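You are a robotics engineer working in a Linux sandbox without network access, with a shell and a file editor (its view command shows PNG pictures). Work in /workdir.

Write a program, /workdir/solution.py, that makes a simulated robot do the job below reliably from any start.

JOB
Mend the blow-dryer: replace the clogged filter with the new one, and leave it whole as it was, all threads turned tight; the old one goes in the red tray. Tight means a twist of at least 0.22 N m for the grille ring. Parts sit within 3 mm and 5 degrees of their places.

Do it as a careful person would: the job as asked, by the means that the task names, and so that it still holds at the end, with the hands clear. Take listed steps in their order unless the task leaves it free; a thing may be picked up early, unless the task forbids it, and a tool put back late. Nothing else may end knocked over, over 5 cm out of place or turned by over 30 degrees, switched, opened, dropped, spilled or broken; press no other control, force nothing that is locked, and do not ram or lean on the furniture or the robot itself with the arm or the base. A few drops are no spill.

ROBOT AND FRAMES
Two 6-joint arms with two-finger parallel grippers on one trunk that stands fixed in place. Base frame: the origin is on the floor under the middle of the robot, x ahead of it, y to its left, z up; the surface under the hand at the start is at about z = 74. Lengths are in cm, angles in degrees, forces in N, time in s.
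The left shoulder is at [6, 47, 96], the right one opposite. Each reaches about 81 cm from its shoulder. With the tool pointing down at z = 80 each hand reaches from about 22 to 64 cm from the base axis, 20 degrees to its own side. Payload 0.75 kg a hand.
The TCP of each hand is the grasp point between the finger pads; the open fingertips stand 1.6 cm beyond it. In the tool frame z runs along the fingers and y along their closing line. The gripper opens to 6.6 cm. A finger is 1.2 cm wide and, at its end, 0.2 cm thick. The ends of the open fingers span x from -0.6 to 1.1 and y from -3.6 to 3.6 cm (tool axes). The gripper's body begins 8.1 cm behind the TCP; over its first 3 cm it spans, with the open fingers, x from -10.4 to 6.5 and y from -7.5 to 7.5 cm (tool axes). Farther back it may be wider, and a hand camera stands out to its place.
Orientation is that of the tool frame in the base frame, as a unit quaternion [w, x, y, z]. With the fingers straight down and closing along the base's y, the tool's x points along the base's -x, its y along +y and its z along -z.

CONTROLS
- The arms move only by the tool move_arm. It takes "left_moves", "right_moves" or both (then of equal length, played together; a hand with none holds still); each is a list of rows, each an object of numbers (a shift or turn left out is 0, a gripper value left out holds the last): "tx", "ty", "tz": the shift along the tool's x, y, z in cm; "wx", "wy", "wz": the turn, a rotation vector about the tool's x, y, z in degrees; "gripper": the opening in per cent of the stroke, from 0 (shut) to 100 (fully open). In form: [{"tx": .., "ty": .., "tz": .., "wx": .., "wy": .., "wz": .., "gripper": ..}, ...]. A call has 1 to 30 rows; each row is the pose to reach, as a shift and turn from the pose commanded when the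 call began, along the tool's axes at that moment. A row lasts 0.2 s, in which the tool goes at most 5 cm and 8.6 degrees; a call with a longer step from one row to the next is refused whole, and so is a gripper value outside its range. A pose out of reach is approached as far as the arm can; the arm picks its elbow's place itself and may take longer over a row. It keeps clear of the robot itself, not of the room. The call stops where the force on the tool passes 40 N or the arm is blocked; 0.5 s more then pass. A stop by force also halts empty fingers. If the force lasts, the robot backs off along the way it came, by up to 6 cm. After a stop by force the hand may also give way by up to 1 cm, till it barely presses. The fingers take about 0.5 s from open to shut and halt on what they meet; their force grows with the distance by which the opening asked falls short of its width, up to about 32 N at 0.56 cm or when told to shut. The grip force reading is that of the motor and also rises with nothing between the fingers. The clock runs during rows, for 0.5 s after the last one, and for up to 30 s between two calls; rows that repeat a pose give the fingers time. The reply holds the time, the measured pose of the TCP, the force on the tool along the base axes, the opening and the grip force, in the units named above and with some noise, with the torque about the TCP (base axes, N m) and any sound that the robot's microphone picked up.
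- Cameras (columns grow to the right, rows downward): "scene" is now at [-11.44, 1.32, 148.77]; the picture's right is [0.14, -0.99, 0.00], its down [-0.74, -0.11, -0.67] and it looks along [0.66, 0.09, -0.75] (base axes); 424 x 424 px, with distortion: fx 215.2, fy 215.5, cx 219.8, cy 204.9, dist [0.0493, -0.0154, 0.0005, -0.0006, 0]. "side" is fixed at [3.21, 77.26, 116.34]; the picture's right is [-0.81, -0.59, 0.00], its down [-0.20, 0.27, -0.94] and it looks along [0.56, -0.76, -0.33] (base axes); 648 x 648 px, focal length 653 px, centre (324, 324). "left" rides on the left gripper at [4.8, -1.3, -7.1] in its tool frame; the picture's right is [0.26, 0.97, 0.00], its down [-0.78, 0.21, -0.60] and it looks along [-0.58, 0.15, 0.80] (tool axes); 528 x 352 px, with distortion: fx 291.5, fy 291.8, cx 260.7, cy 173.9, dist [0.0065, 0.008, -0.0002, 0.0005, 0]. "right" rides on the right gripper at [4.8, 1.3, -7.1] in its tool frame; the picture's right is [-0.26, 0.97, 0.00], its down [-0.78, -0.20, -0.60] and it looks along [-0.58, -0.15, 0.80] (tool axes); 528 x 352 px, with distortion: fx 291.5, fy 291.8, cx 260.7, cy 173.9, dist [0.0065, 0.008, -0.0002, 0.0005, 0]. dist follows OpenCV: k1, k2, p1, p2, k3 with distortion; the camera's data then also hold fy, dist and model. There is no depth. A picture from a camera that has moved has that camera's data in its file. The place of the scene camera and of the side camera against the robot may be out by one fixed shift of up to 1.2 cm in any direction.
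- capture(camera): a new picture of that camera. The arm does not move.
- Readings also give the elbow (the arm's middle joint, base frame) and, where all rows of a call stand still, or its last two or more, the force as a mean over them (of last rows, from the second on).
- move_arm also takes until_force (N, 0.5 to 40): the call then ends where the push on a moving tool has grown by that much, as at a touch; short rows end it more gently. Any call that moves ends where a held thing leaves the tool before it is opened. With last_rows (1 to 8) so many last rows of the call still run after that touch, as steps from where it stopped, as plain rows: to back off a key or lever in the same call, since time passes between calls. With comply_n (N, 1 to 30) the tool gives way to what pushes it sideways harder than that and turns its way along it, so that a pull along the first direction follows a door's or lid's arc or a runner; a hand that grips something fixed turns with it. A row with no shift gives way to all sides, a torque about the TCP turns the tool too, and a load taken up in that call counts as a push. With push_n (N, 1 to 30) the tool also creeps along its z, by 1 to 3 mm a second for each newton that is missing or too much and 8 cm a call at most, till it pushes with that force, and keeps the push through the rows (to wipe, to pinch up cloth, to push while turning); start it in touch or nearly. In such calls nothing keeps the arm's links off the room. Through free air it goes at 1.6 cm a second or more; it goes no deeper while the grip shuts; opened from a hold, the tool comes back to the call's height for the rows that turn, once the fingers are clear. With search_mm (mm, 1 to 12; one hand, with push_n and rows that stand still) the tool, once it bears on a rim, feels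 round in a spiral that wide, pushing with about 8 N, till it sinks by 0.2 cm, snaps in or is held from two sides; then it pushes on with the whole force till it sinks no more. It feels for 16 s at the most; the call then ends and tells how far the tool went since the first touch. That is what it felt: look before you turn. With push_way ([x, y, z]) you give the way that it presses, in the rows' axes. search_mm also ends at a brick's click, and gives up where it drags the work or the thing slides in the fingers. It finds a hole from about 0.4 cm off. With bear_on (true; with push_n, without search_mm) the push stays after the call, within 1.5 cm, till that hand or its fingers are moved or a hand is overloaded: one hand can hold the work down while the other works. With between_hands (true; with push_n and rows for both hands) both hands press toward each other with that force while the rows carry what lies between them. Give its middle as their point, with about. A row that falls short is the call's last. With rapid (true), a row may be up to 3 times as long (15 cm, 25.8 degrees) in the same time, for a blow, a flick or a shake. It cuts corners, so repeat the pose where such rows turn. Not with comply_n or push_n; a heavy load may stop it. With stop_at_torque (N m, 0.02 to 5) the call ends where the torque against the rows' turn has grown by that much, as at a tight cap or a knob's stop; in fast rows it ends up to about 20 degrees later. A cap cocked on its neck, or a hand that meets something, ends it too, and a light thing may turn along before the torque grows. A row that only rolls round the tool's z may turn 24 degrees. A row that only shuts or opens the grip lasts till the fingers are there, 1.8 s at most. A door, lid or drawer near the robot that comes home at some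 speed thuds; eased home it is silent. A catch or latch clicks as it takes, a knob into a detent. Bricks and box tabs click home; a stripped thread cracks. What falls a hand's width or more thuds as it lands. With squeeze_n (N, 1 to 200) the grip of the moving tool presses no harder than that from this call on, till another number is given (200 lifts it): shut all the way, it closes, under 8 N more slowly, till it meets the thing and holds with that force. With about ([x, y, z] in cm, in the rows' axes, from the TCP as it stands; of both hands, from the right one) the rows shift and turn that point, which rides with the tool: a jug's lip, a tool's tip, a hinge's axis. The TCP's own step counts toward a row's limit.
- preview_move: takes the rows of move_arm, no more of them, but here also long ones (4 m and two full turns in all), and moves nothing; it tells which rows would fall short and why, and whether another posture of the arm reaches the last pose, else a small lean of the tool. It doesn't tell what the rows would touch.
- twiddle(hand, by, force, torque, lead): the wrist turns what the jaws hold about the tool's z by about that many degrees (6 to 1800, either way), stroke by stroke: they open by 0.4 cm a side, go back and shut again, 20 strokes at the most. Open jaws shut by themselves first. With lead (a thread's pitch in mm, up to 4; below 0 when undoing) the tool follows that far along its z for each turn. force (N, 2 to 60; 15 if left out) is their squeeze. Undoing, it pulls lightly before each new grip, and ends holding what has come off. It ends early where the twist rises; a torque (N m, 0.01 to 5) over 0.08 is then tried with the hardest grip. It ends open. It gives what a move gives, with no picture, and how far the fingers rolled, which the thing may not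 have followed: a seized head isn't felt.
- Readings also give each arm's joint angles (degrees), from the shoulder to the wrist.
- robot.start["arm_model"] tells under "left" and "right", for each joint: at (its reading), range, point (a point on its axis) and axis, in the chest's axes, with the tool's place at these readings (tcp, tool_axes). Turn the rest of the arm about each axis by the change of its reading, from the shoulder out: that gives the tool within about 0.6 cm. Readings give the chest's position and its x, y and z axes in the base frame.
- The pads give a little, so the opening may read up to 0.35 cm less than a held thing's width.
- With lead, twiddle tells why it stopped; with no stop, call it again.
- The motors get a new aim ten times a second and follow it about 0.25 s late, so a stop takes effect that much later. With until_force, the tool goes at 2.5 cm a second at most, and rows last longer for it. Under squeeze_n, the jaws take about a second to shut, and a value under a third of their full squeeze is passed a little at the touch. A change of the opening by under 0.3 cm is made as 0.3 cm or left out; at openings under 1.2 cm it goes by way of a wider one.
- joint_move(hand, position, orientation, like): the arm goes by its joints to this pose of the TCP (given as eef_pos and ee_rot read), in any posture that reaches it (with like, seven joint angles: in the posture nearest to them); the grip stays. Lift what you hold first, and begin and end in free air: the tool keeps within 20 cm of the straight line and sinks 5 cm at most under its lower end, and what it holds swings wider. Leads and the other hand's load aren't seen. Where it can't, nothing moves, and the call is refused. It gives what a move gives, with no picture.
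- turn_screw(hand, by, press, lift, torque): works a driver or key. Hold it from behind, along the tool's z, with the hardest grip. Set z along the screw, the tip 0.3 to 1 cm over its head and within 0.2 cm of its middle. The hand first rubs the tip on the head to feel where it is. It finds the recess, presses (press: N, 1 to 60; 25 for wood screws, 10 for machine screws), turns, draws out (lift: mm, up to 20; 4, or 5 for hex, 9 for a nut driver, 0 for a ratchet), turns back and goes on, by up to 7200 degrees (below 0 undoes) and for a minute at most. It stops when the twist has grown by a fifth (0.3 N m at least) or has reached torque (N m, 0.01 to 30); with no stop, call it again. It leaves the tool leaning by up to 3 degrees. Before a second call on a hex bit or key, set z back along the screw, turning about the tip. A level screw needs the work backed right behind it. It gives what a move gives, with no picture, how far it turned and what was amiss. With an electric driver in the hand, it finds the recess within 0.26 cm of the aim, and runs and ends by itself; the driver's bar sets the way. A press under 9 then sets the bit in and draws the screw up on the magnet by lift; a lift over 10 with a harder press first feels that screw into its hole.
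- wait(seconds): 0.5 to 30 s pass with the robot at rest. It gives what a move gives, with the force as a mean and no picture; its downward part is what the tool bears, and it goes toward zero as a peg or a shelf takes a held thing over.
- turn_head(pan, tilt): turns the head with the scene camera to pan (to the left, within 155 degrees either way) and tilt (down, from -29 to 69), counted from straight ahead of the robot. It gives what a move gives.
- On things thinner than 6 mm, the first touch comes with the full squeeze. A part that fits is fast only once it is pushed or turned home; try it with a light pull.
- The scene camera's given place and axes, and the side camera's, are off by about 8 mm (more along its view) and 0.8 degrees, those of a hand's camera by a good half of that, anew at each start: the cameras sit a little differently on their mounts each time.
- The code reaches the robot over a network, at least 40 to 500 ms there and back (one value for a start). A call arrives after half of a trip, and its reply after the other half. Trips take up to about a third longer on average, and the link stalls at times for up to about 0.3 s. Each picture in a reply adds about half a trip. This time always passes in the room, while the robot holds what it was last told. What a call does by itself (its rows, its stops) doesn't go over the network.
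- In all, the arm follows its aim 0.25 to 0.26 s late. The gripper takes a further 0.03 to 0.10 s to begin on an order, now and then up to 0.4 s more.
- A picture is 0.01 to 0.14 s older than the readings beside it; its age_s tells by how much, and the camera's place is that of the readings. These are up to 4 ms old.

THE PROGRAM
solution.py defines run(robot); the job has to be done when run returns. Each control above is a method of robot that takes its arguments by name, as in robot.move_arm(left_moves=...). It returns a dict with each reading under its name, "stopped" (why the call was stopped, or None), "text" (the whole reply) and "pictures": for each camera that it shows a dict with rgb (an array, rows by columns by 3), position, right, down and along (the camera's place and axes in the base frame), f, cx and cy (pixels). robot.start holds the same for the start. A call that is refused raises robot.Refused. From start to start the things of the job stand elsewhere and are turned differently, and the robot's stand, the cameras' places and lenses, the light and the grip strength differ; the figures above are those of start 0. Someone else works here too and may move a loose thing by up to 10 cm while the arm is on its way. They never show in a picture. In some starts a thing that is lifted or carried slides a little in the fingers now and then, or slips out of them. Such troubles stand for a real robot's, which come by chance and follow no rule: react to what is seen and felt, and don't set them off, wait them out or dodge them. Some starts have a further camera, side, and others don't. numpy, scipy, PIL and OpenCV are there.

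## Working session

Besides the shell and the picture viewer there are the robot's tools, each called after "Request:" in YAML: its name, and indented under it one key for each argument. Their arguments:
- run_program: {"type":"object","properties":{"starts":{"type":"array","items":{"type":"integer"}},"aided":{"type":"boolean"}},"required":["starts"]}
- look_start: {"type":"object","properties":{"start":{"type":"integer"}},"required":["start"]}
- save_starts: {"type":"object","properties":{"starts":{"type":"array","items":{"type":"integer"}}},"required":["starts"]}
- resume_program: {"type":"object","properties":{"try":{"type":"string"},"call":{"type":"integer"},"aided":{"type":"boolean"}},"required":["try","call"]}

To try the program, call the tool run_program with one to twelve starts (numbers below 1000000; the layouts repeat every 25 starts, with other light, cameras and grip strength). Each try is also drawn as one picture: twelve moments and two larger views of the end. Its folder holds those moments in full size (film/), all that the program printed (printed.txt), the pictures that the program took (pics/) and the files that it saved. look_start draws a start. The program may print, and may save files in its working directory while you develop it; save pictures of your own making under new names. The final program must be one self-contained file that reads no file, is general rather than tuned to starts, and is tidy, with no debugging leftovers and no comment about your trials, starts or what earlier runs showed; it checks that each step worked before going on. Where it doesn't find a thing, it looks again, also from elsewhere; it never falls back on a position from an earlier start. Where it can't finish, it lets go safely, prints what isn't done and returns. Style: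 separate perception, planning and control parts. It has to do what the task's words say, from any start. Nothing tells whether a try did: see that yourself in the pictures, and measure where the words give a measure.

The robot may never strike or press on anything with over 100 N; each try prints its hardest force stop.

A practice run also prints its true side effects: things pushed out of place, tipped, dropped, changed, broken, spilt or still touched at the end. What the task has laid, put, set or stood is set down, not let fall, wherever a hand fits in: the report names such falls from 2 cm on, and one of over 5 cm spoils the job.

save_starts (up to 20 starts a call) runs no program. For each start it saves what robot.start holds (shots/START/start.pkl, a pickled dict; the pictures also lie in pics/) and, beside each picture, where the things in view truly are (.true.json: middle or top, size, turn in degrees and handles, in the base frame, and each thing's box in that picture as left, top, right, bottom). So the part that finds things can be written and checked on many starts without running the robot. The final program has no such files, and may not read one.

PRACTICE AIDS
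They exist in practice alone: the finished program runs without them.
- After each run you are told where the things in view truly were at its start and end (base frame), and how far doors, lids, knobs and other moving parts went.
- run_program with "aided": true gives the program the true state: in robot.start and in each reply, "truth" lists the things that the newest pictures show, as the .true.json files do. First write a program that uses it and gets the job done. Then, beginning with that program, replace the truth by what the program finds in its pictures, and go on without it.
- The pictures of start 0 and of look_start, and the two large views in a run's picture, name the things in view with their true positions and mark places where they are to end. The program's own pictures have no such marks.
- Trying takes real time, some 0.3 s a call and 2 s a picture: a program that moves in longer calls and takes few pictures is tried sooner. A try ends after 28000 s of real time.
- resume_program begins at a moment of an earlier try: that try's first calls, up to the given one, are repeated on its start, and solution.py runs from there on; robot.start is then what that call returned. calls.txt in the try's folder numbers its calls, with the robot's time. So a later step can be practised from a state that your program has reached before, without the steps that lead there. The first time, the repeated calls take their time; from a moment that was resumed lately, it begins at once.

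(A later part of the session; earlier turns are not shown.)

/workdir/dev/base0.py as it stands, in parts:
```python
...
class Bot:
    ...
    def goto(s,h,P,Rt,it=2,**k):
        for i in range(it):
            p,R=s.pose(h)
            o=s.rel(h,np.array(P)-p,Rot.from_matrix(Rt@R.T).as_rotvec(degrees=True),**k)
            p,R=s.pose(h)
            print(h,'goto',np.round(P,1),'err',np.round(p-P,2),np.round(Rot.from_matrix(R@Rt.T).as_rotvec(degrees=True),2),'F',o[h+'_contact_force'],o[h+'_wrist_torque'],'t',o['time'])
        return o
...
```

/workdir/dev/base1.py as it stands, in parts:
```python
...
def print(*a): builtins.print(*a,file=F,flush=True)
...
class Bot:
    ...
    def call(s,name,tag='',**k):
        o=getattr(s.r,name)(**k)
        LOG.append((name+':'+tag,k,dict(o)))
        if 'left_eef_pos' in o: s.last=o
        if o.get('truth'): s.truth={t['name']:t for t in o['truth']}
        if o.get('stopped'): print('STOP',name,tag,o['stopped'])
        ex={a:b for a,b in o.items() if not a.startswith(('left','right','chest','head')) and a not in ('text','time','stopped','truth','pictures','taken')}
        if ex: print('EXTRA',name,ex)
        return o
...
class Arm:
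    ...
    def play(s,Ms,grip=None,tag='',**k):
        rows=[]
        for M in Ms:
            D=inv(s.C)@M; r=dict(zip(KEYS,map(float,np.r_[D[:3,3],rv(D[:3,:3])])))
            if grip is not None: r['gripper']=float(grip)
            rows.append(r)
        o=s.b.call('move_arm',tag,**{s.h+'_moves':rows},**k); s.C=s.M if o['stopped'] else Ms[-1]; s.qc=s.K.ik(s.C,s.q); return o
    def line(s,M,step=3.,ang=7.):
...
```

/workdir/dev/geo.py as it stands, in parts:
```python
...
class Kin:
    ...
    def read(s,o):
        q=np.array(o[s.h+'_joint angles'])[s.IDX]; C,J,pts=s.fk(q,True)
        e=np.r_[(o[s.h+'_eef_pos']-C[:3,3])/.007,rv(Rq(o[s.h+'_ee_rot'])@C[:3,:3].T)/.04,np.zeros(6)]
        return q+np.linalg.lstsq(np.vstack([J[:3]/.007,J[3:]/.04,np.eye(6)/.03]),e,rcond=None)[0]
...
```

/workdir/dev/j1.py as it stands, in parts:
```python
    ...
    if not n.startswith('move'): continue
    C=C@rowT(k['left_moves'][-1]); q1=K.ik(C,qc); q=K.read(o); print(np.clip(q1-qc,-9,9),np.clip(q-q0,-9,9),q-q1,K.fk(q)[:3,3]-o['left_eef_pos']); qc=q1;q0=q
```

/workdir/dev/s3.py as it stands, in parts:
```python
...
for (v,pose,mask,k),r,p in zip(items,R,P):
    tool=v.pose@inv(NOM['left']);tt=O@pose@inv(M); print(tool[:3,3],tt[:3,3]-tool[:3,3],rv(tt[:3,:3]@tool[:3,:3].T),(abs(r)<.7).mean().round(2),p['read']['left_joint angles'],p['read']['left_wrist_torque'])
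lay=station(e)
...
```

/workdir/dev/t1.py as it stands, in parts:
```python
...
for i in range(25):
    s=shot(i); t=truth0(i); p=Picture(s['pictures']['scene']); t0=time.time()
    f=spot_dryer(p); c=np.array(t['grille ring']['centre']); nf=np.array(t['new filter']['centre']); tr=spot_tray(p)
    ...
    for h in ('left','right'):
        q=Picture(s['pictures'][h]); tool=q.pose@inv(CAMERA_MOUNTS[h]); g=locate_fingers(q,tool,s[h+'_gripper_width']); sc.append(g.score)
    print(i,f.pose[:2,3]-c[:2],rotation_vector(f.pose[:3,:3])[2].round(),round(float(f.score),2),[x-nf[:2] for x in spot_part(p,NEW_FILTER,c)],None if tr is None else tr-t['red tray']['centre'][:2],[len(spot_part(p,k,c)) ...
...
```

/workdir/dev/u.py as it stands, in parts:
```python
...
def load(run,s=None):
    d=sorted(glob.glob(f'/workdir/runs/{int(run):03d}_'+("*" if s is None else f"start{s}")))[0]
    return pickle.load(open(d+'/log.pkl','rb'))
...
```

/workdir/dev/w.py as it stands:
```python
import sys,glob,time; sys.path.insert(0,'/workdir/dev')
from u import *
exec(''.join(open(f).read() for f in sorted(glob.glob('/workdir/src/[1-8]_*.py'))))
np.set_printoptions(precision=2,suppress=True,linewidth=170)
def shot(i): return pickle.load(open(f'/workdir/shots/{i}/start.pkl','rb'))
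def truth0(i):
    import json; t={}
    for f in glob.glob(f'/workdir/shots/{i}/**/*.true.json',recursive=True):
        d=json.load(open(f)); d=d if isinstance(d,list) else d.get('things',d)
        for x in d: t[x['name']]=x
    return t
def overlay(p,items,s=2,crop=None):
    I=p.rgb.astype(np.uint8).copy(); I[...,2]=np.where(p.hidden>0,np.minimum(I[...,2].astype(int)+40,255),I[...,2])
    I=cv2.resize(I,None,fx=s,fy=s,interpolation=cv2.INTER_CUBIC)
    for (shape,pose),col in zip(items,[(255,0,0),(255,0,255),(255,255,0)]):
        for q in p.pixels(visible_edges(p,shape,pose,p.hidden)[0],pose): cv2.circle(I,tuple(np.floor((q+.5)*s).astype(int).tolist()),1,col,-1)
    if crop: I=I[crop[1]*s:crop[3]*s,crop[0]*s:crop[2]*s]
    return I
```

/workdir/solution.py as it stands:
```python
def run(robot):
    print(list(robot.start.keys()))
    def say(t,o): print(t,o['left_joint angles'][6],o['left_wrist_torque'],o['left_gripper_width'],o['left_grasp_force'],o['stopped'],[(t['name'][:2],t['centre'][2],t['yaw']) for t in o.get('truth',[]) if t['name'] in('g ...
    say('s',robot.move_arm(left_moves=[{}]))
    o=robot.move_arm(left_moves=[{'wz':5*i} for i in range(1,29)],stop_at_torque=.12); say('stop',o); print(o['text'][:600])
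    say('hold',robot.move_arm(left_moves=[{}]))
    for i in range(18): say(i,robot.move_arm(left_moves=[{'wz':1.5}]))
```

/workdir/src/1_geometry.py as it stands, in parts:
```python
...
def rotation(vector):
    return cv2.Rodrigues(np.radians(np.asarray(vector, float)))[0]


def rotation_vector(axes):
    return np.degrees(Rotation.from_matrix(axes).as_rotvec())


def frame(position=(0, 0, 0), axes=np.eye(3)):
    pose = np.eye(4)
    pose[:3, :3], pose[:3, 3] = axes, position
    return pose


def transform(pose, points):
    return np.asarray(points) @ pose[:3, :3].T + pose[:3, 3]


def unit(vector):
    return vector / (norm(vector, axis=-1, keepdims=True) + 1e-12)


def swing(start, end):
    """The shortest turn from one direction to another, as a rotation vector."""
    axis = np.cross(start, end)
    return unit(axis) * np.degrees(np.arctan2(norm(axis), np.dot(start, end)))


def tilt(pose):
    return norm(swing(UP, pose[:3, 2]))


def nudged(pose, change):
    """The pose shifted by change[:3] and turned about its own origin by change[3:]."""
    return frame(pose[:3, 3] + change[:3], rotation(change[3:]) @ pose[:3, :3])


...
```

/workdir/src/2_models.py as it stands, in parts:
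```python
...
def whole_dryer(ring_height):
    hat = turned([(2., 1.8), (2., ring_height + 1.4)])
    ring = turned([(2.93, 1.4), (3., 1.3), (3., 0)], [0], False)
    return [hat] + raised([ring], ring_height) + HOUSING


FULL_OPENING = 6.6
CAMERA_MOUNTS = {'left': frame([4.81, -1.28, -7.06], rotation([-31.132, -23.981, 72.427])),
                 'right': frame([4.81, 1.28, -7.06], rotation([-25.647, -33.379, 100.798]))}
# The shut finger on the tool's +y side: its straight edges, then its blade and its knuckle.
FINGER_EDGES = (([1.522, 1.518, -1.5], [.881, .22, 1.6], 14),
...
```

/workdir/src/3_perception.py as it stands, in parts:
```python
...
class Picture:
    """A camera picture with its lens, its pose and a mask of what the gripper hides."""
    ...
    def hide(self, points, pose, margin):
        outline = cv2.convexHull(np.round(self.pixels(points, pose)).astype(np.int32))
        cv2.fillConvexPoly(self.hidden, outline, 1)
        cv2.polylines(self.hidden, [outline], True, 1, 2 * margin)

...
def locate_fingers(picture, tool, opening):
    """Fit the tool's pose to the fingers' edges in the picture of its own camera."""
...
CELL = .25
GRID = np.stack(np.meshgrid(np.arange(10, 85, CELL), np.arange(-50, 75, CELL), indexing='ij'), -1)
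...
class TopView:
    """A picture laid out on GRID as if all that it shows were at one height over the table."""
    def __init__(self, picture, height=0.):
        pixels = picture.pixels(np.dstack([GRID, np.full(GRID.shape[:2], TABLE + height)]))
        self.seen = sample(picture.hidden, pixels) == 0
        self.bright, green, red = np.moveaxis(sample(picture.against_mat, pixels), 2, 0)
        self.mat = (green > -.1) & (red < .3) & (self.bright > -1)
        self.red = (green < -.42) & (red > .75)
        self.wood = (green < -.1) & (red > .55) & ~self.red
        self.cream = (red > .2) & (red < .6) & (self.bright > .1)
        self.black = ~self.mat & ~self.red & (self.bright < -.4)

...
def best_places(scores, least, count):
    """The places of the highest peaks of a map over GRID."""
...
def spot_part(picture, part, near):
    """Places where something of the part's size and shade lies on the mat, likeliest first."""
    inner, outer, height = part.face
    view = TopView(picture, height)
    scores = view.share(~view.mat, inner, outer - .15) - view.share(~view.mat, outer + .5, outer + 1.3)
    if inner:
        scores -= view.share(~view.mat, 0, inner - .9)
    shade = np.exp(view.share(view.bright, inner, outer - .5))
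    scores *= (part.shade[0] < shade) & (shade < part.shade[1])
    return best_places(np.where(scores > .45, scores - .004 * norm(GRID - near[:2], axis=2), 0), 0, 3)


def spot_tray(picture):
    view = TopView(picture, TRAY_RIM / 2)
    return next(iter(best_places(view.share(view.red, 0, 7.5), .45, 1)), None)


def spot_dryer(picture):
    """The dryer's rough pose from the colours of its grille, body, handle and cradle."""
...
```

View /workdir/tmp/a.png

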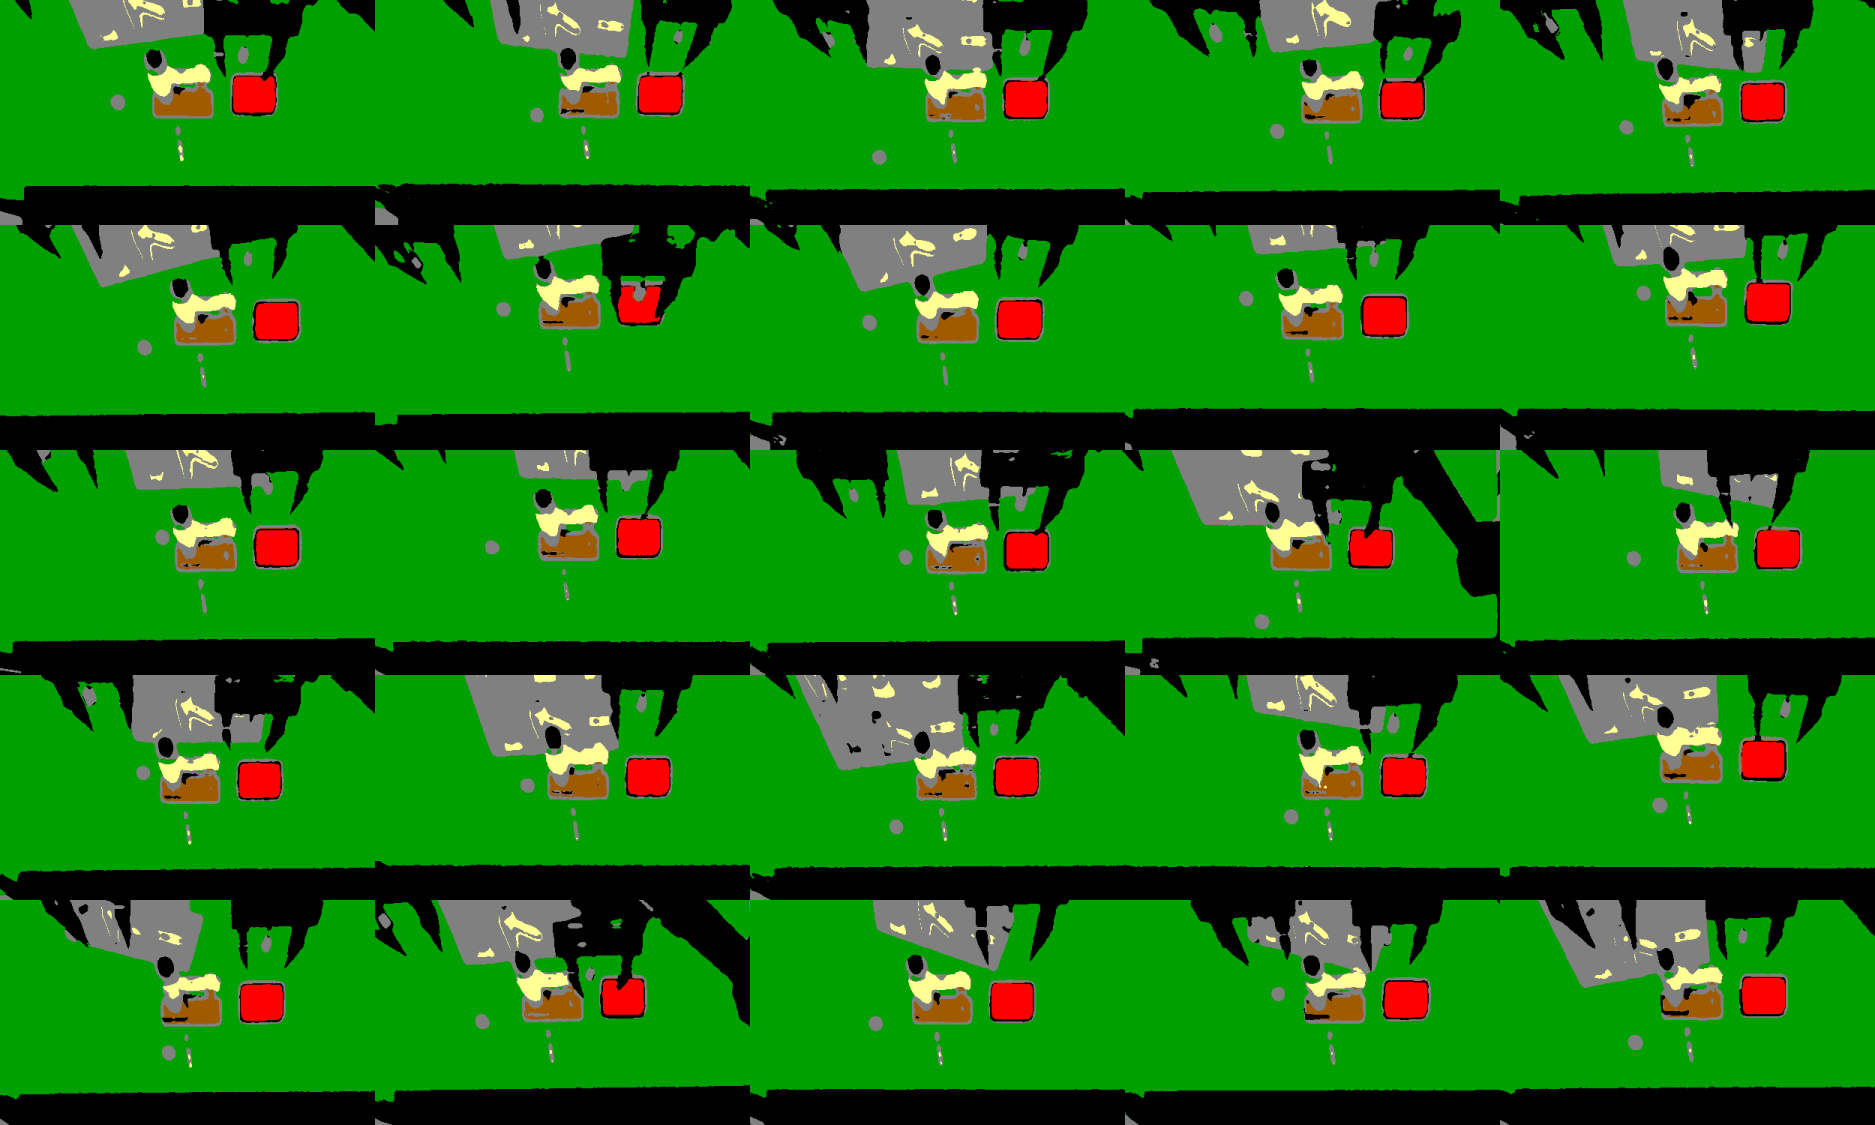

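```bash
cd /workdir/src
cat > 4_planning.py <<'E'
# ======================================================================================
# Planning
# ======================================================================================

SHOULDER, ROLL = 1, 5
ROLL_LIMIT = 165.
CRUISE_HEIGHT = TABLE + NECK_HEIGHT + 6.8


class Arm:
    """The kinematics of one arm."""
    REAL_JOINTS = [0, 1, 3, 4, 5, 6]
    WRIST_LENGTH = 20.
    WRIST_REACH = 60.1

    def __init__(self, start, side):
        model = start['arm_model'][side]
        chest = frame(start['chest position'], np.transpose(start['chest axes']))
        self.rest = np.array(model['at'])[self.REAL_JOINTS]
        self.points = transform(chest, model['point'])[self.REAL_JOINTS]
        self.axes = unit(np.array(model['axis'])[self.REAL_JOINTS] @ chest[:3, :3].T)
        self.tool = chest @ frame(model['tcp'], np.transpose(model['tool_axes']))
        self.tool[:3, :3] = rotation(rotation_vector(self.tool[:3, :3]))
        self.shoulder = np.r_[self.points[0, :2], self.points[SHOULDER, 2]]

    def pose_and_slopes(self, joints):
        """The tool's pose, and its shift and turn for one degree of each joint."""
        pose, points, axes = np.eye(4), [], []
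        for point, axis, angle in zip(self.points, self.axes, joints - self.rest):
            points.append(transform(pose, point))
            axes.append(pose[:3, :3] @ axis)
            turn = rotation(axis * angle)
            pose = pose @ frame(point - turn @ point, turn)
        pose = pose @ self.tool
        return pose, np.c_[np.radians(np.cross(axes, pose[:3, 3] - points)), axes].T

    def pose(self, joints):
        return self.pose_and_slopes(joints)[0]

    def solve(self, goal, joints, locked=()):
        """The joint angles near the given ones for a pose; its place counts most."""
        weights = np.array([1, 1, 1, .03, .03, .03])
        for _ in range(20):
            pose, slopes = self.pose_and_slopes(joints)
            slopes[:, list(locked)] = 0
            miss = np.r_[goal[:3, 3] - pose[:3, 3], rotation_vector(goal[:3, :3] @ pose[:3, :3].T)]
            step = np.linalg.lstsq(slopes * weights[:, None], miss * weights, rcond=1e-5)[0]
            joints = joints + step / max(1, abs(step).max() / 15)
            if abs(step).max() < 1e-3:
                break
        return joints

    def distance(self, places):
        return norm(np.asarray(places)[..., :2] - self.shoulder[:2], axis=-1)

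    def bearing(self, place):
        return np.degrees(np.arctan2(*(place[:2] - self.shoulder[:2])[::-1]))

    def serves(self, places, margin=0.):
        """Whether the hand gets to these places on the table from above."""
        return (self.distance(places) > 17 + margin) & (self.distance(places) < 60 - margin)

    def within_reach(self, pose):
        """The pose, leaning away from the shoulder as far as the arm's length needs."""
        outward = rotation(.5 * unit(np.cross(pose[:3, 3] - self.shoulder, UP)))
        for _ in range(90):
            if norm(transform(pose, [0, 0, -self.WRIST_LENGTH]) - self.shoulder) < self.WRIST_REACH:
                break
            pose = frame(pose[:3, 3], outward @ pose[:3, :3])
        return pose

    def line(self, joints, goal, step):
        """Joint angles along a straight way to the goal; a long roll is made beforehand."""
        start, goal = self.pose(joints), self.within_reach(goal)
        way, lean = goal[:3, 3] - start[:3, 3], swing(start[:3, 2], goal[:3, 2])
        count = int(max(norm(way) / step, norm(lean) / 4)) + 1
        path = [joints]
        for share in np.linspace(0, 1, count + 1)[1:]:
            pose = self.within_reach(nudged(start, share * np.r_[way, lean]))
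            path.append(self.solve(pose, path[-1]))
        path = np.array(path)
        rest = rotation_vector(goal[:3, :3].T @ self.pose(path[-1])[:3, :3])[2]
        last = np.clip((path[-1, ROLL] + rest + 180) % 360 - 180, -ROLL_LIMIT - 5, ROLL_LIMIT + 5)
        early = last - path[-1, ROLL] - np.clip(last - path[-1, ROLL], -6 * count, 6 * count)
        path[:, ROLL] += np.linspace(early, last - path[-1, ROLL], count + 1)
        return list(path[0 if early else 1:])


def tool_over(place, height, yaw=0.):
    return frame([*place[:2], height], rotation(yaw * UP) @ FINGERS_DOWN)


def yaw_of(tool):
    return np.degrees(np.arctan2(-tool[1, 0], -tool[0, 0]))


def grip_pose(part, pose, yaw, gap=0.):
    """The tool's pose for taking a part that lies at pose, or gap short of that."""
    axes = rotation(swing(UP, pose[:3, 2])) @ rotation(yaw * UP)
    return frame(pose[:3, 3] + axes @ (part.grip_point + gap * UP), axes @ FINGERS_DOWN)


def holding_pose(tool, in_tool, position, axis):
    """The tool's pose that brings what it holds to a position, upright along an axis."""
    axes = rotation(swing((tool @ in_tool)[:3, 2], axis)) @ tool[:3, :3]
    return frame(position - axes @ in_tool[:3, 3], axes)


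def distance_to_dryer(places, dryer):
    """From the line through the dryer's body and handle, seen from above."""
    local = (np.asarray(places)[..., :2] - dryer[:2, 3]) @ dryer[:2, :2]
    return np.hypot(local[..., 0], local[..., 1] - np.clip(local[..., 1], -13, 0))


def route(start, goal, dryer):
    """Poses that lead to the goal, at cruising height wherever the way is near the dryer."""
    places = np.linspace(start[:3, 3], goal[:3, 3], 60)
    near = places[distance_to_dryer(places, dryer) < 11]
    if not len(near) or norm((places[-1] - places[0])[:2]) < 2:
        return [goal]
    corners = [frame([x, y, max(z, CRUISE_HEIGHT)], pose[:3, :3])
               for (x, y, z), pose in ((near[0], start), (near[-1], goal))]
    return corners + [goal]


def free_place(view, dryer, arms):
    """A bare place on the mat, handy to the dryer, that all these arms get to."""
    room = CELL * distance_transform_edt(view.mat & view.seen)
    scores = np.minimum(np.minimum(room, distance_to_dryer(GRID, dryer) - 8), 9)
    scores *= np.all([arm.serves(GRID, margin=4) for arm in arms], axis=0)
    handy = np.where(scores > 5, scores - .04 * norm(GRID - dryer[:2, 3], axis=2), 0)
    return next(iter(best_places(handy, 0, 1)), None)


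def clear_yaw(view, dryer, arm, place):
    """The turn of the hand that keeps its body farthest from the things around a place."""
    heights = 2. + 2 * CELL * distance_transform_edt(~view.mat & ~view.red)
    heights[distance_to_dryer(GRID, dryer) < 2.7] = 12.
    heights[norm(GRID - dryer[:2, 3], axis=2) < 3.8] = 17.
    around = norm(GRID - place[:2], axis=2) < 16

    def merit(yaw):
        body = transform(tool_over(place, TABLE + 2.5, yaw), GRIPPER_BODY)[:, None]
        gaps = np.hypot(norm(body[..., :2] - GRID[around], axis=2),
                        np.maximum(body[..., 2] - heights[around], 0))
        return min(gaps.min(), 3.) - .004 * abs(yaw)

    return max((yaw for yaw in range(-180, 180, 10)
                if abs(yaw - arm.bearing(place)) < ROLL_LIMIT - 10), key=merit)


E
cat > 5_control.py <<'E'
# ======================================================================================
# Control
# ======================================================================================

class Unfinished(Exception):
    """The job cannot go on."""


class Slipped(Exception):
    """A part has left the fingers."""


class Hand:
    """One arm with its gripper and camera; it makes up for friction and for the tool's lean."""

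    def __init__(self, robot, side):
        self.robot, self.side = robot, side
        self.arm = Arm(robot.start, side)
        self.mount = CAMERA_MOUNTS[side]
        self.lean = np.eye(3)   # from the tool's axes as read to its true ones
        self.leans = []         # (position, lean) wherever it has been measured
        self.part = None        # what it holds
        self.in_tool = None     # and that part's pose in the tool frame
        # Where each joint stops against its command, after moving backward and forward.
        self.lags = np.array([[.2, 1.9, .1, .2, .45, .3], [-.1, -.35, -.55, -.2, -.2, -.3]])
        self.note(robot.start)
        self.command = self.joints

    def note(self, reply):
        read = {name: reply[f'{self.side}_{name}'] for name in (
            'eef_pos', 'ee_rot', 'joint angles', 'contact_force', 'wrist_torque', 'gripper_width')}
        pose = frame(read['eef_pos'], Rotation.from_quat(np.roll(read['ee_rot'], -1)).as_matrix())
        self.joints = self.arm.solve(pose, np.array(read['joint angles'])[Arm.REAL_JOINTS])
        self.press = read['contact_force'][2]
        self.twist = read['wrist_torque'][2]
        self.width = read['gripper_width']

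    @property
    def tool(self):
        pose = self.arm.pose(self.joints)
        return frame(pose[:3, 3], self.lean @ pose[:3, :3])

    def as_read(self, pose):
        return frame(pose[:3, 3], self.lean.T @ pose[:3, :3])

    def level(self, pose):
        """Take the tool's lean from a thing that stands upright; gives the thing's righted pose."""
        before = self.tool
        self.lean = rotation(swing(pose[:3, 2], UP)) @ self.lean
        self.leans = [known for known in self.leans if norm(known[0] - pose[:3, 3]) > 5]
        self.leans.append((pose[:3, 3], self.lean))
        return self.tool @ inv(before) @ pose

    def expect_lean(self, position):
        if self.leans:
            self.lean = min(self.leans, key=lambda known: norm(known[0] - position))[1]

    def send(self, commands, **options):
        """Play joint commands as rows of the allowed length; tells whether the arm was stopped."""
        rows, origin, last = [], inv(self.arm.pose(self.command)), self.command
        grip = {'gripper': options.pop('gripper')} if 'gripper' in options else {}
        steps = []
        for command in commands:
            change = inv(self.arm.pose(last)) @ self.arm.pose(command)
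            turn = max(abs(command - last)[ROLL], norm(rotation_vector(change[:3, :3])))
            most = 23 if np.allclose(command[:ROLL], last[:ROLL]) else 8
            count = int(max(norm(change[:3, 3]) / 4.5, turn / most)) + 1
            steps.extend(np.linspace(last, command, count + 1)[1:])
            last = command
        for step in steps[:30]:
            change = origin @ self.arm.pose(step)
            values = np.r_[change[:3, 3], rotation_vector(change[:3, :3])].tolist()
            rows.append(dict(zip(('tx', 'ty', 'tz', 'wx', 'wy', 'wz'), values), **grip))
        reply = self.robot.move_arm(**{f'{self.side}_moves': rows}, **options)
        self.note(reply)
        self.command = self.joints if reply['stopped'] else steps[:30][-1]
        if self.part and self.width < self.part.grip_width - .7:
            self.part = None
            raise Slipped
        if reply['stopped'] or len(steps) <= 30:
            return bool(reply['stopped'])
        return self.send(steps[30:], **options)

    def follow(self, path):
        """Lead the joints along a path, each command ahead by what friction holds back."""
        lag, last, commands = self.joints - self.command, self.joints, []
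        run = np.zeros(6)
        for joints in path:
            run = np.where(run * (joints - last) >= 0, run, 0) + joints - last
            lag = np.where(abs(run) > .4, np.where(run > 0, self.lags[1], self.lags[0]), lag)
            commands.append(joints - lag)
            last = joints
        if abs(last - self.joints)[SHOULDER] < 1e-6:
            commands[-1][SHOULDER] = last[SHOULDER] - self.lags[:, SHOULDER].mean()
        if self.send(commands + commands[-1:] * (len(commands) > 2)):
            return
        for joint in np.flatnonzero(abs(run) > .8):
            side = int(run[joint] > 0)
            error = (self.joints - self.command)[joint] - self.lags[side, joint]
            self.lags[side, joint] += .6 * np.clip(error, -.6, .6)

    def move(self, *goals, step=3.):
        path = [self.joints]
        for goal in goals:
            path += self.arm.line(path[-1], self.as_read(goal), step)
        self.follow(path[1:])

    def settle(self, goal, tolerance=.1, tries=3):
        """Go to a pose nearby and correct what is left, sparing the sticky shoulder small steps."""
        target = self.arm.within_reach(self.as_read(goal))
        for _ in range(tries):
            change = self.arm.solve(target, self.joints) - self.joints
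            miss = goal[:3, 3] - self.tool[:3, 3]
            if norm(miss[:2]) < tolerance and abs(miss[2]) < max(tolerance, .15) and abs(change).max() < 3:
                return
            if abs(change[SHOULDER]) > 1.2 or norm(miss) > 1 or abs(change[ROLL]) > 20:
                self.move(goal, step=1.2)
            else:
                self.follow([self.arm.solve(target, self.joints, locked=[SHOULDER])])

    def sink(self, depth):
        """Go down by the shoulder alone, which leaves the place across the way undisturbed."""
        joints = self.joints.copy()
        joints[SHOULDER] -= depth / self.arm.pose_and_slopes(joints)[1][2, SHOULDER]
        self.follow([joints])

    def nudge(self, shift):
        """Shift the command, keeping whatever push it has."""
        goal = frame(shift) @ self.arm.pose(self.joints)
        self.send([self.command + self.arm.solve(goal, self.joints) - self.joints])

    def touch_down(self, most, way=-UP):
        """Go on in short steps until the hand bears on something."""
        for _ in range(int(most / .35) + 1):
            if self.press > 6:
                break
            self.nudge(.35 * way)
        return self.press > 6

    def roll(self, angle, rise=0., step=8., **options):
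        """Turn the tool about its axis, to the left as seen from above."""
        goal = self.arm.pose(self.joints) @ frame([0, 0, -rise])
        end = self.command + self.arm.solve(goal, self.joints) - self.joints
        end[ROLL] += angle
        return self.send(np.linspace(self.command, end, int(abs(angle) / step) + 2)[1:], **options)

    def open(self, width):
        self.part = None
        if abs(self.width - width) > .2:
            self.send([self.command], gripper=min(100., 100 * width / FULL_OPENING))

    def take(self, part, pose):
        """Shut the fingers on a part that lies at pose; tells whether they hold it."""
        self.send([self.command], gripper=0.)
        if abs(self.width - part.grip_width) < .45:
            self.part, self.in_tool = part, inv(self.tool) @ pose
            self.in_tool[1, 3] = 0
        return self.part is not None

    def look(self):
        picture = Picture(self.robot.capture(camera=self.side)['pictures'][self.side])
        self.joints = self.arm.solve(picture.pose @ inv(CAMERA_MOUNTS[self.side]), self.joints)
        picture.pose = self.tool @ self.mount
        for side, body in product((-1, 1), FINGER_BODIES):
            picture.hide((body + [0, self.width / 2, 0]) * [1, side, 1], self.tool, 5)
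        return picture

    def calibrate(self, picture):
        """Find how the camera sits on the hand; tells whether the fingers showed clearly."""
        fit = locate_fingers(picture, picture.pose @ inv(self.mount), self.width)
        if fit.score > .75:
            self.mount = inv(fit.pose) @ picture.pose
        return fit.score > .75


E
cat > 6_job.py <<'E'
# ======================================================================================
# The job
# ======================================================================================

GOOD_FIT = .5
TIGHT_TWIST = .5    # N m as read, which holds the wrist's friction too


class Repair:
    def __init__(self, robot):
        self.robot = robot
        self.left, self.right = Hand(robot, 'left'), Hand(robot, 'right')
        self.dryer = None
        self.ring_height = RING_HOME
        self.scene_shift = np.zeros(3)
        self.places = {}    # where each loose part was last seen

    # ---- looking

    def scene(self):
        picture = Picture(self.robot.capture(camera='scene')['pictures']['scene'])
        picture.pose[:3, 3] += self.scene_shift
        self.table = TopView(picture)
        return picture

    def see_dryer(self, shape):
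        picture = self.left.look()
        fit = locate(picture, shape, self.dryer, shift=1.2, turn=4)
        if fit.score < GOOD_FIT:
            raise Unfinished('the dryer is not seen clearly')
        self.dryer = fit.pose
        return picture

    def see_held(self, hand):
        picture = hand.look()
        fit = locate(picture, hand.part.shape, hand.tool @ hand.in_tool, shift=.7, turn=10)
        if fit.score > .35:
            hand.in_tool = inv(hand.tool) @ fit.pose
        for solid in hand.part.shape:
            picture.hide(solid.points, hand.tool @ hand.in_tool, 3)
        return picture

    def on_neck(self, height):
        return self.dryer @ frame(height * UP)

    # ---- moving about

    def go(self, hand, goal):
        hand.expect_lean(goal[:3, 3] - 6 * UP)
        hand.move(*route(hand.tool, goal, self.dryer))

    def stand_by(self, hand):
        place = hand.arm.shoulder[:2] * [1, .8] + [26, 0]
        hand.move(frame([*hand.tool[:2, 3], max(hand.tool[2, 3], CRUISE_HEIGHT)], hand.tool[:3, :3]),
                  tool_over(place, TABLE + 28))

    def back_off(self, hand, distance):
        hand.move(hand.tool @ frame([0, 0, -distance]), step=1.2)

    # ---- steps

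    def find_dryer(self):
        for hand in (self.left, self.right):
            hand.calibrate(Picture(self.robot.start['pictures'][hand.side]))
        self.stand_by(self.right)
        rough = self.dryer = spot_dryer(self.scene()).pose
        self.go(self.left, tool_over(rough[:2, 3] - [5, 0], CRUISE_HEIGHT + 3))
        fit = locate(self.left.look(), whole_dryer(RING_HOME) + CRADLE, rough, shift=4, turn=7, depth=1.5)
        self.dryer = self.left.level(fit.pose)
        self.left.move(tool_over(self.dryer[:2, 3] - [3, 0], CRUISE_HEIGHT))
        fit = locate(self.left.look(), whole_dryer(RING_HOME) + CRADLE, self.dryer, shift=1.2, turn=4)
        self.dryer = self.left.level(fit.pose)
        self.scene_shift[:2] = (self.dryer - rough)[:2, 3]

    def grip_ring(self, roll):
        hand = self.left
        yaw = roll + hand.arm.bearing(self.dryer[:3, 3])
        hand.move(grip_pose(RING, self.on_neck(self.ring_height), yaw, 2.7))
        self.see_dryer(whole_dryer(self.ring_height))
        pose = self.on_neck(self.ring_height)
        hand.settle(grip_pose(RING, pose, yaw, 1.4), .15, 2)
        hand.settle(grip_pose(RING, pose, yaw))
        if not hand.take(RING, pose):
            raise Unfinished('the ring could not be gripped')

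    def unscrew_ring(self):
        hand = self.left
        self.scene()
        for stroke in range(3):
            self.grip_ring(-ROLL_LIMIT)
            angle = ROLL_LIMIT - hand.joints[ROLL]
            hand.roll(angle, THREAD_PITCH * angle / 360)
            self.ring_height += THREAD_PITCH * angle / 360
            if stroke < 2:
                hand.open(FULL_OPENING)
                self.back_off(hand, 2.7)
        self.lift_off(RING)
        self.set_aside(hand, [hand.arm])

    def lift_off(self, part):
        hand = self.left
        hand.move(frame((part.entry - part.seat + .8) * self.dryer[:3, 2]) @ hand.tool, step=.5)
        self.see_held(hand)

    def take_out(self, part, shape, arms):
        hand = self.left
        hand.open(max(hand.width, part.opening))
        self.go(hand, grip_pose(part, self.on_neck(part.seat), 0, 4))
        self.see_dryer(shape)
        self.scene()
        hand.open(part.opening)
        hand.settle(grip_pose(part, self.on_neck(part.seat), 0, 1.7), .2, 2)
        self.see_dryer(shape)
        hand.settle(grip_pose(part, self.on_neck(part.seat), 0))
        if not hand.take(part, self.on_neck(part.seat)):
            raise Unfinished(f'the {part.name} could not be gripped')
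        self.lift_off(part)
        self.set_aside(hand, arms)

    def set_aside(self, hand, arms):
        part = hand.part
        place = free_place(self.table, self.dryer, arms)
        yaw = clear_yaw(self.table, self.dryer, hand.arm, place)
        self.go(hand, tool_over(place, TABLE + 9, yaw))
        self.see_held(hand)
        self.set_down(hand, [*place, TABLE])
        pose = self.see_on_table(hand, part, place)

    def set_down(self, hand, position):
        part = hand.part
        hand.move(holding_pose(hand.tool, hand.in_tool, position + 1.2 * UP, UP), step=1.5)
        hand.touch_down(3.5)
        hand.open(part.opening)
        self.places[part] = (hand.tool @ hand.in_tool)[:3, 3]
        self.back_off(hand, 6)

    def see_on_table(self, hand, part, near):
        picture = hand.look()
        for place in spot_part(picture, part, near):
            fit = locate(picture, part.shape, frame([*place, TABLE]), shift=1.5, turn=6, depth=2)
            if fit.score > GOOD_FIT:
                pose = hand.level(fit.pose)
                self.places[part] = pose[:3, 3]
                return pose
        return None

    def pick_up(self, hand, part):
        picture = self.scene()
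        place = self.places[part] if part in self.places else spot_part(picture, part, self.dryer[:3, 3])[0]
        yaw = clear_yaw(self.table, self.dryer, hand.arm, place)
        hand.open(max(part.opening, 5))
        self.go(hand, tool_over(place, TABLE + 11, yaw) @ frame([2, 0, 0]))
        pose = self.see_on_table(hand, part, place)
        hand.move(grip_pose(part, pose, yaw, 2.2), step=2)
        pose = self.see_on_table(hand, part, pose[:3, 3])
        hand.open(part.opening)
        hand.settle(grip_pose(part, pose, yaw, 1.5), .2, 2)
        hand.settle(grip_pose(part, pose, yaw))
        if not hand.take(part, pose):
            raise Unfinished(f'the {part.name} could not be gripped')
        self.back_off(hand, 4)
        self.see_held(hand)

    def insert(self, part, shape):
        hand = self.left

        def hold_at(height):
            return holding_pose(hand.tool, hand.in_tool, self.on_neck(height)[:3, 3], self.dryer[:3, 2])

        def watch():
            fit = locate(self.see_held(hand), shape, self.dryer, shift=.5, turn=1.5)
            if fit.score > GOOD_FIT:
                self.dryer = fit.pose
            return inv(self.dryer) @ hand.tool @ hand.in_tool

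        self.go(hand, grip_pose(part, self.on_neck(part.entry), 0, 3))
        note('rel high', watch())
        for attempt in range(4):
            hand.settle(hold_at(part.entry + .5), .15, 2)
            note('rel low', watch())
            hand.settle(hold_at(part.entry + .3), .04, 8)
            note('rel fine', watch())
            hand.sink(.7)
            rel = watch()
            note('rel sunk', rel)
            if rel[2, 3] + 2.2 * np.radians(tilt(rel)) < part.entry - .1:
                break
        hand.touch_down(rel[2, 3] - part.seat + .3, -self.dryer[:3, 2])
        note('rel down', watch())
        hand.open(part.opening)
        self.back_off(hand, 2.7)

    def screw_ring(self):
        hand = self.left
        self.ring_height = RING.seat
        for stroke in range(5):
            self.grip_ring(ROLL_LIMIT)
            hand.touch_down(.7)
            before = hand.joints[ROLL]
            angle = -ROLL_LIMIT - before
            stopped = hand.roll(angle, THREAD_PITCH * angle / 360, step=6, stop_at_torque=.15)
            self.ring_height = max(RING_HOME, self.ring_height + THREAD_PITCH * (hand.joints[ROLL] - before) / 360)
            if stopped:
                for _ in range(12):
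                    hand.roll(-2.5)
                    if hand.twist > TIGHT_TWIST:
                        break
            tight = hand.twist > TIGHT_TWIST
            hand.open(FULL_OPENING)
            self.back_off(hand, 2.7)
            if tight:
                break
        self.see_dryer(whole_dryer(RING_HOME))

    def deliver(self):
        hand = self.right
        self.stand_by(self.left)
        tray = spot_tray(self.scene())
        self.pick_up(hand, OLD_FILTER)
        yaw = clear_yaw(self.table, self.dryer, hand.arm, tray)
        self.go(hand, tool_over(tray, TABLE + 16, yaw))
        tray = spot_tray(self.see_held(hand))
        hand.move(tool_over(tray, TABLE + 8, yaw))
        self.see_held(hand)
        self.set_down(hand, [*tray, TABLE + TRAY_FLOOR])
        hand.look()
        self.stand_by(hand)

    def do(self):
        self.find_dryer()
        self.unscrew_ring()
        self.take_out(GRILLE, COVERED_DRYER, [self.left.arm])
        self.take_out(OLD_FILTER, OPEN_DRYER, [self.left.arm, self.right.arm])
        for part, shape, after in ((NEW_FILTER, OPEN_DRYER, OPEN_DRYER), (GRILLE, OPEN_DRYER, COVERED_DRYER), (RING, COVERED_DRYER, None)):
            self.pick_up(self.left, part)
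            self.insert(part, shape)
            if after:
                self.see_dryer(after)
        self.screw_ring()
        self.deliver()


def run(robot):
    Repair(robot).do()
E
cat > 9_dev.py <<'E'


# ---- development wrapper (not part of the final file)
import pickle as _pk, traceback as _tb, sys as _sys
np.set_printoptions(precision=2,suppress=True,linewidth=220)
LOG=[];FITS=[];_F=open('out.txt','w');_T={}
def note(*a):
    print(*[(f'{x[:3,3]} tilt{swing(UP,x[:3,2]*np.sign(x[2,2]))[:2].round(1)}' if isinstance(x,np.ndarray) and x.shape==(4,4) else x) for x in a],file=_F,flush=True)
def _stack():
    n=[f.name for f in _tb.extract_stack()]; n=n[len(n)-n[::-1].index('run'):]
    return '>'.join(x for x in n if x not in ('do','call','_stack','send','follow','<lambda>','<genexpr>','locate'))
class _Proxy:
    def __init__(s,r): s._r=r; s.start=r.start; s.Refused=r.Refused; LOG.append(('start',None,r.start))
    def __getattr__(s,name):
        def call(**k):
            o=getattr(s._r,name)(**k); st=_stack(); LOG.append((name+':'+st,k,dict(o)))
            for t in o.get('truth') or []: _T[t['name']]=t
            if name=='move_arm':
                h='left' if 'left_moves' in k else 'right'; p=np.array(o[h+'_eef_pos'])
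                tr=' '.join(f"{n[:2]}{t['centre']}y{t['yaw']:.0f}t{t['tilt']}" for n,t in _T.items() if 'centre' in t and norm(p-t['centre'])<6)
                ex={a:b for a,b in o.items() if not a.startswith(('left','right','chest','head')) and a not in ('text','time','stopped','truth','pictures','taken')}
                note(len(LOG)-1,o['time'],st,len(k[h+'_moves']),p,'q6',o[h+'_joint angles'][6],'w',o[h+'_gripper_width'],'Fz',o[h+'_contact_force'][2],'Tz',o[h+'_wrist_torque'][2],tr,'STOP '+o['stopped'] if o['stopped'] else '',ex or '')
            return o
        return call
_locate=locate
def locate(picture,shape,expected,*a,**k):
    f=_locate(picture,shape,expected,*a,**k); i=max(j for j,l in enumerate(LOG) if l[2].get('pictures') and not 'scene' in l[2]['pictures'] or j==0)
    FITS.append(dict(i=i,tag=_stack(),cam=picture.pose.copy(),hidden=np.packbits(picture.hidden),shape=[(s.points,s.loops,s.outlined) for s in shape],expected=expected,a=a,k=k,pose=f.pose,score=f.score))
    note('   fit',len(FITS)-1,'pic',i,_stack().split('>')[-1],len(shape),f'{f.score:.2f}',f.pose,'d',f.pose[:3,3]-expected[:3,3]); return f
_run=run
def run(robot):
    try: _run(_Proxy(robot))
    except BaseException: note(_tb.format_exc()); print(_tb.format_exc()[-900:])
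    finally: _pk.dump(LOG,open('log.pkl','wb')); _pk.dump(FITS,open('fits.pkl','wb'))
E
cd ..; python - <<'E'
import re
s=open('src/3_perception.py').read()
s=s.replace("self.mat = (green > -.1)","self.mat = (green > -.085)").replace("scores > .45, scores - .004","scores > .55, scores - .004")
open('src/3_perception.py','w').write(s)
E
cd dev; cat > t2.py <<'E'
from w import *
s=shot(0)
for h in ('left','right'):
    a=Arm(s,h); q=np.array(s[h+'_joint angles'])[Arm.REAL_JOINTS]; P=a.pose(q); print(P[:3,3],s[h+'_eef_pos'],a.shoulder,a.bearing(P[:3,3]),q,yaw_of(P)); q2=q.copy(); q2[5]+=20; print(yaw_of(a.pose(q2)))
    print(inv(P)@Picture(s['pictures'][h]).pose-CAMERA_MOUNTS[h]); print(norm(a.points[2]-a.points[1]),norm(a.points[4]-a.points[2]),norm(a.points[4]-P[:3,3]))
a=Arm(s,'left'); q=np.array(s['left_joint angles'])[Arm.REAL_JOINTS]
print(np.array(a.line(q,tool_over([53,15],98,120),3)))
print(a.pose(a.line(q,tool_over([53,15],98,120),3)[-1]))
E
python t2.py
```

```text
[ 36.59  39.94 108.41] [36.58, 39.93, 108.41] [ 6.01 47.   96.  ] -13.001713820050453 [13.  -8.2 94.7  0.  94.  12.9] -0.06362262426592627
19.936755769501367
[[-0.    0.   -0.   -0.03]
 [ 0.   -0.   -0.   -0.03]
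 [ 0.   -0.   -0.   -0.  ]
 [ 0.    0.    0.    0.  ]]
30.581935846223463 30.00354038902743 19.955549565432644
[ 28.88  -2.88 105.99] [28.87, -2.88, 105.95] [  5.99 -47.    96.  ] 62.57840951654632 [ 62.6  32.1  43.    0.  105.7  62.4] 0.134080671744709
-19.86430016151063
[[-0.    0.   -0.    0.08]
 [-0.    0.   -0.   -0.03]
 [ 0.   -0.   -0.    0.03]
 [ 0.    0.    0.    0.  ]]
30.590124511768888 29.989542070686245 19.946230648569255
[[ 13.    -8.2   94.7    0.    94.    66.96]
 [ 16.15  -4.68  92.69   0.11  92.19  76.11]
 [ 18.95  -0.92  90.17   0.19  90.64  84.91]
 [ 21.44   3.06  87.13   0.24  89.38  93.4 ]
 [ 23.67   7.25  83.55   0.27  88.45 101.63]
 [ 25.67  11.65  79.38   0.27  87.91 109.63]
 [ 27.47  16.28  74.55   0.26  87.79 117.43]
 [ 29.1   21.21  68.93   0.24  88.17 125.05]
 [ 30.57  26.52  62.31   0.2   89.15 132.53]
 [ 31.9   32.42  54.31   0.15  90.94 139.87]
 [ 33.12  39.36  43.99   0.1   94.   147.09]
 [ 34.24  49.27  27.49   0.03 100.29 154.2 ]]
[[ 0.5  -0.87  0.04 52.99]
 [-0.87 -0.5  -0.03 14.99]
 [ 0.05 -0.02 -1.   98.  ]
 [ 0.    0.    0.    1.  ]]
```

```bash
cd /workdir; python - <<'E'
def sub(f,*pairs):
    s=open(f).read()
    for a,b in pairs:
        assert s.count(a)==1,(a,s.count(a)); s=s.replace(a,b)
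    open(f,'w').write(s)
sub('src/4_planning.py',("        rest = rotation_vector(goal[:3, :3].T @ self.pose(path[-1])[:3, :3])[2]\n","        end, slopes = self.pose_and_slopes(path[-1])\n        rest = rotation_vector(goal[:3, :3] @ end[:3, :3].T) @ slopes[3:, ROLL]\n"))
sub('src/2_models.py',("""CAMERA_MOUNTS = {'left': frame([4.81, -1.28, -7.06], rotation([-31.132, -23.981, 72.427])),
                 'right': frame([4.81, 1.28, -7.06], rotation([-25.647, -33.379, 100.798]))}
""",""))
sub('src/5_control.py',("        self.mount = CAMERA_MOUNTS[side]\n",""),("        self.command = self.joints\n\n","        self.command = self.joints\n        self.mount = self.given_mount = inv(self.tool) @ Picture(robot.start['pictures'][side]).pose\n\n"),("CAMERA_MOUNTS[self.side]","self.given_mount"))
E
cat > dev/ed.py <<'E'
def sub(f,*pairs):
    f='/workdir/src/'+f; s=open(f).read()
    for a,b in pairs:
        assert s.count(a)==1,(a,s.count(a)); s=s.replace(a,b)
    open(f,'w').write(s)
E
cat > mk.sh <<'E'
#!/bin/sh
cd /workdir; if [ "$1" = final ]; then cat src/[1-8]_*.py > solution.py; else cat src/[1-9]_*.py > solution.py; fi; python -m py_compile solution.py; python -m pyflakes solution.py 2>/dev/null | head; wc -l solution.py
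E
chmod +x mk.sh; ./mk.sh; python -c "
import pickle
s=pickle.load(open('shots/0/start.pkl','rb')); print({k:v for k,v in s['pictures']['left'].items() if k!='rgb'})"
```

```text
1065 solution.py
{'position': array([ 31.87,  38.62, 115.5 ]), 'right': array([-0.2542,  0.9671,  0.0023]), 'down': array([0.7802, 0.2036, 0.5915]), 'along': array([ 0.5717,  0.1521, -0.8063]), 'f': 291.5, 'cx': 260.7, 'cy': 173.9, 'fy': 291.8, 'dist': array([ 0.0065,  0.008 , -0.0002,  0.0005,  0.    ]), 'model': 'radial', 'age_s': 0.022}
```

Request:
run_program:
  starts: [0]
  aided: true

```text
start 0: the program ran to its end; ended at 82 s after 38 calls; force stops 0; side effects: none; picture: runs/008_start0/film.png
truly, at the start (base frame, cm): new filter middle [48.6, 36.4, 75.2], turned -75.0 degrees; black grille middle [48.1, 20.0, 89.1], turned -90.0 degrees; grille ring middle [48.1, 20.0, 88.4], turned -90.0 degrees; scrap top [50.1, -8.0, 74.4], turned -90.0 degrees; cream dryer housing middle [48.1, 14.4, 81.7], turned -90.0 degrees; wood-handled spoon middle [35.1, 16.0, 74.4], turned -82.0 degrees; red tray middle [50.1, -8.0, 75.3], turned -90.0 degrees
truly, at the end (base frame, cm): new filter middle [48.6, 36.4, 75.2], turned -75.0 degrees; black grille middle [48.3, 20.0, 89.4], turned -89.0 degrees; grille ring middle [48.3, 20.0, 89.1], turned 114.0 degrees; clogged filter middle [48.3, 20.0, 88.7], turned -91.0 degrees; scrap top [50.1, -8.0, 74.4], turned -90.0 degrees; cream dryer housing middle [48.1, 14.4, 81.9], turned -91.0 degrees; wood-handled spoon middle [35.1, 16.0, 74.4], turned -82.0 degrees; leaflet middle [78.6, 26.3, 87.3], turned -82.0 degrees; red tray middle [50.1, -8.0, 75.3], turned -90.0 degrees
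 1031, in run
    Repair(robot).do()
    ~~~~~~~~~~~~~~~~^^
  File "solution.py", line 1018, in do
    self.unscrew_ring()
    ~~~~~~~~~~~~~~~~~^^
  File "solution.py", line 885, in unscrew_ring
    self.set_aside(hand, [hand.arm])
    ~~~~~~~~~~~~~~^^^^^^^^^^^^^^^^^^
  File "solution.py", line 911, in set_aside
    self.go(hand, tool_over(place, TABLE + 9, yaw))
    ~~~~~~~^^^^^^^^^^^^^^^^^^^^^^^^^^^^^^^^^^^^^^^^
  File "solution.py", line 837, in go
    hand.move(*route(hand.tool, goal, self.dryer))
    ~~~~~~~~~^^^^^^^^^^^^^^^^^^^^^^^^^^^^^^^^^^^^^
  File "solution.py", line 718, in move
    self.follow(path[1:])
    ~~~~~~~~~~~^^^^^^^^^^
  File "solution.py", line 707, in follow
    if self.send(commands + commands[-1:] * (len(commands) > 2)):
       ~~~~~~~~~^^^^^^^^^^^^^^^^^^^^^^^^^^^^^^^^^^^^^^^^^^^^^^^^
  File "solution.py", line 691, in send
    raise Slipped
<run_path>.Slipped
```

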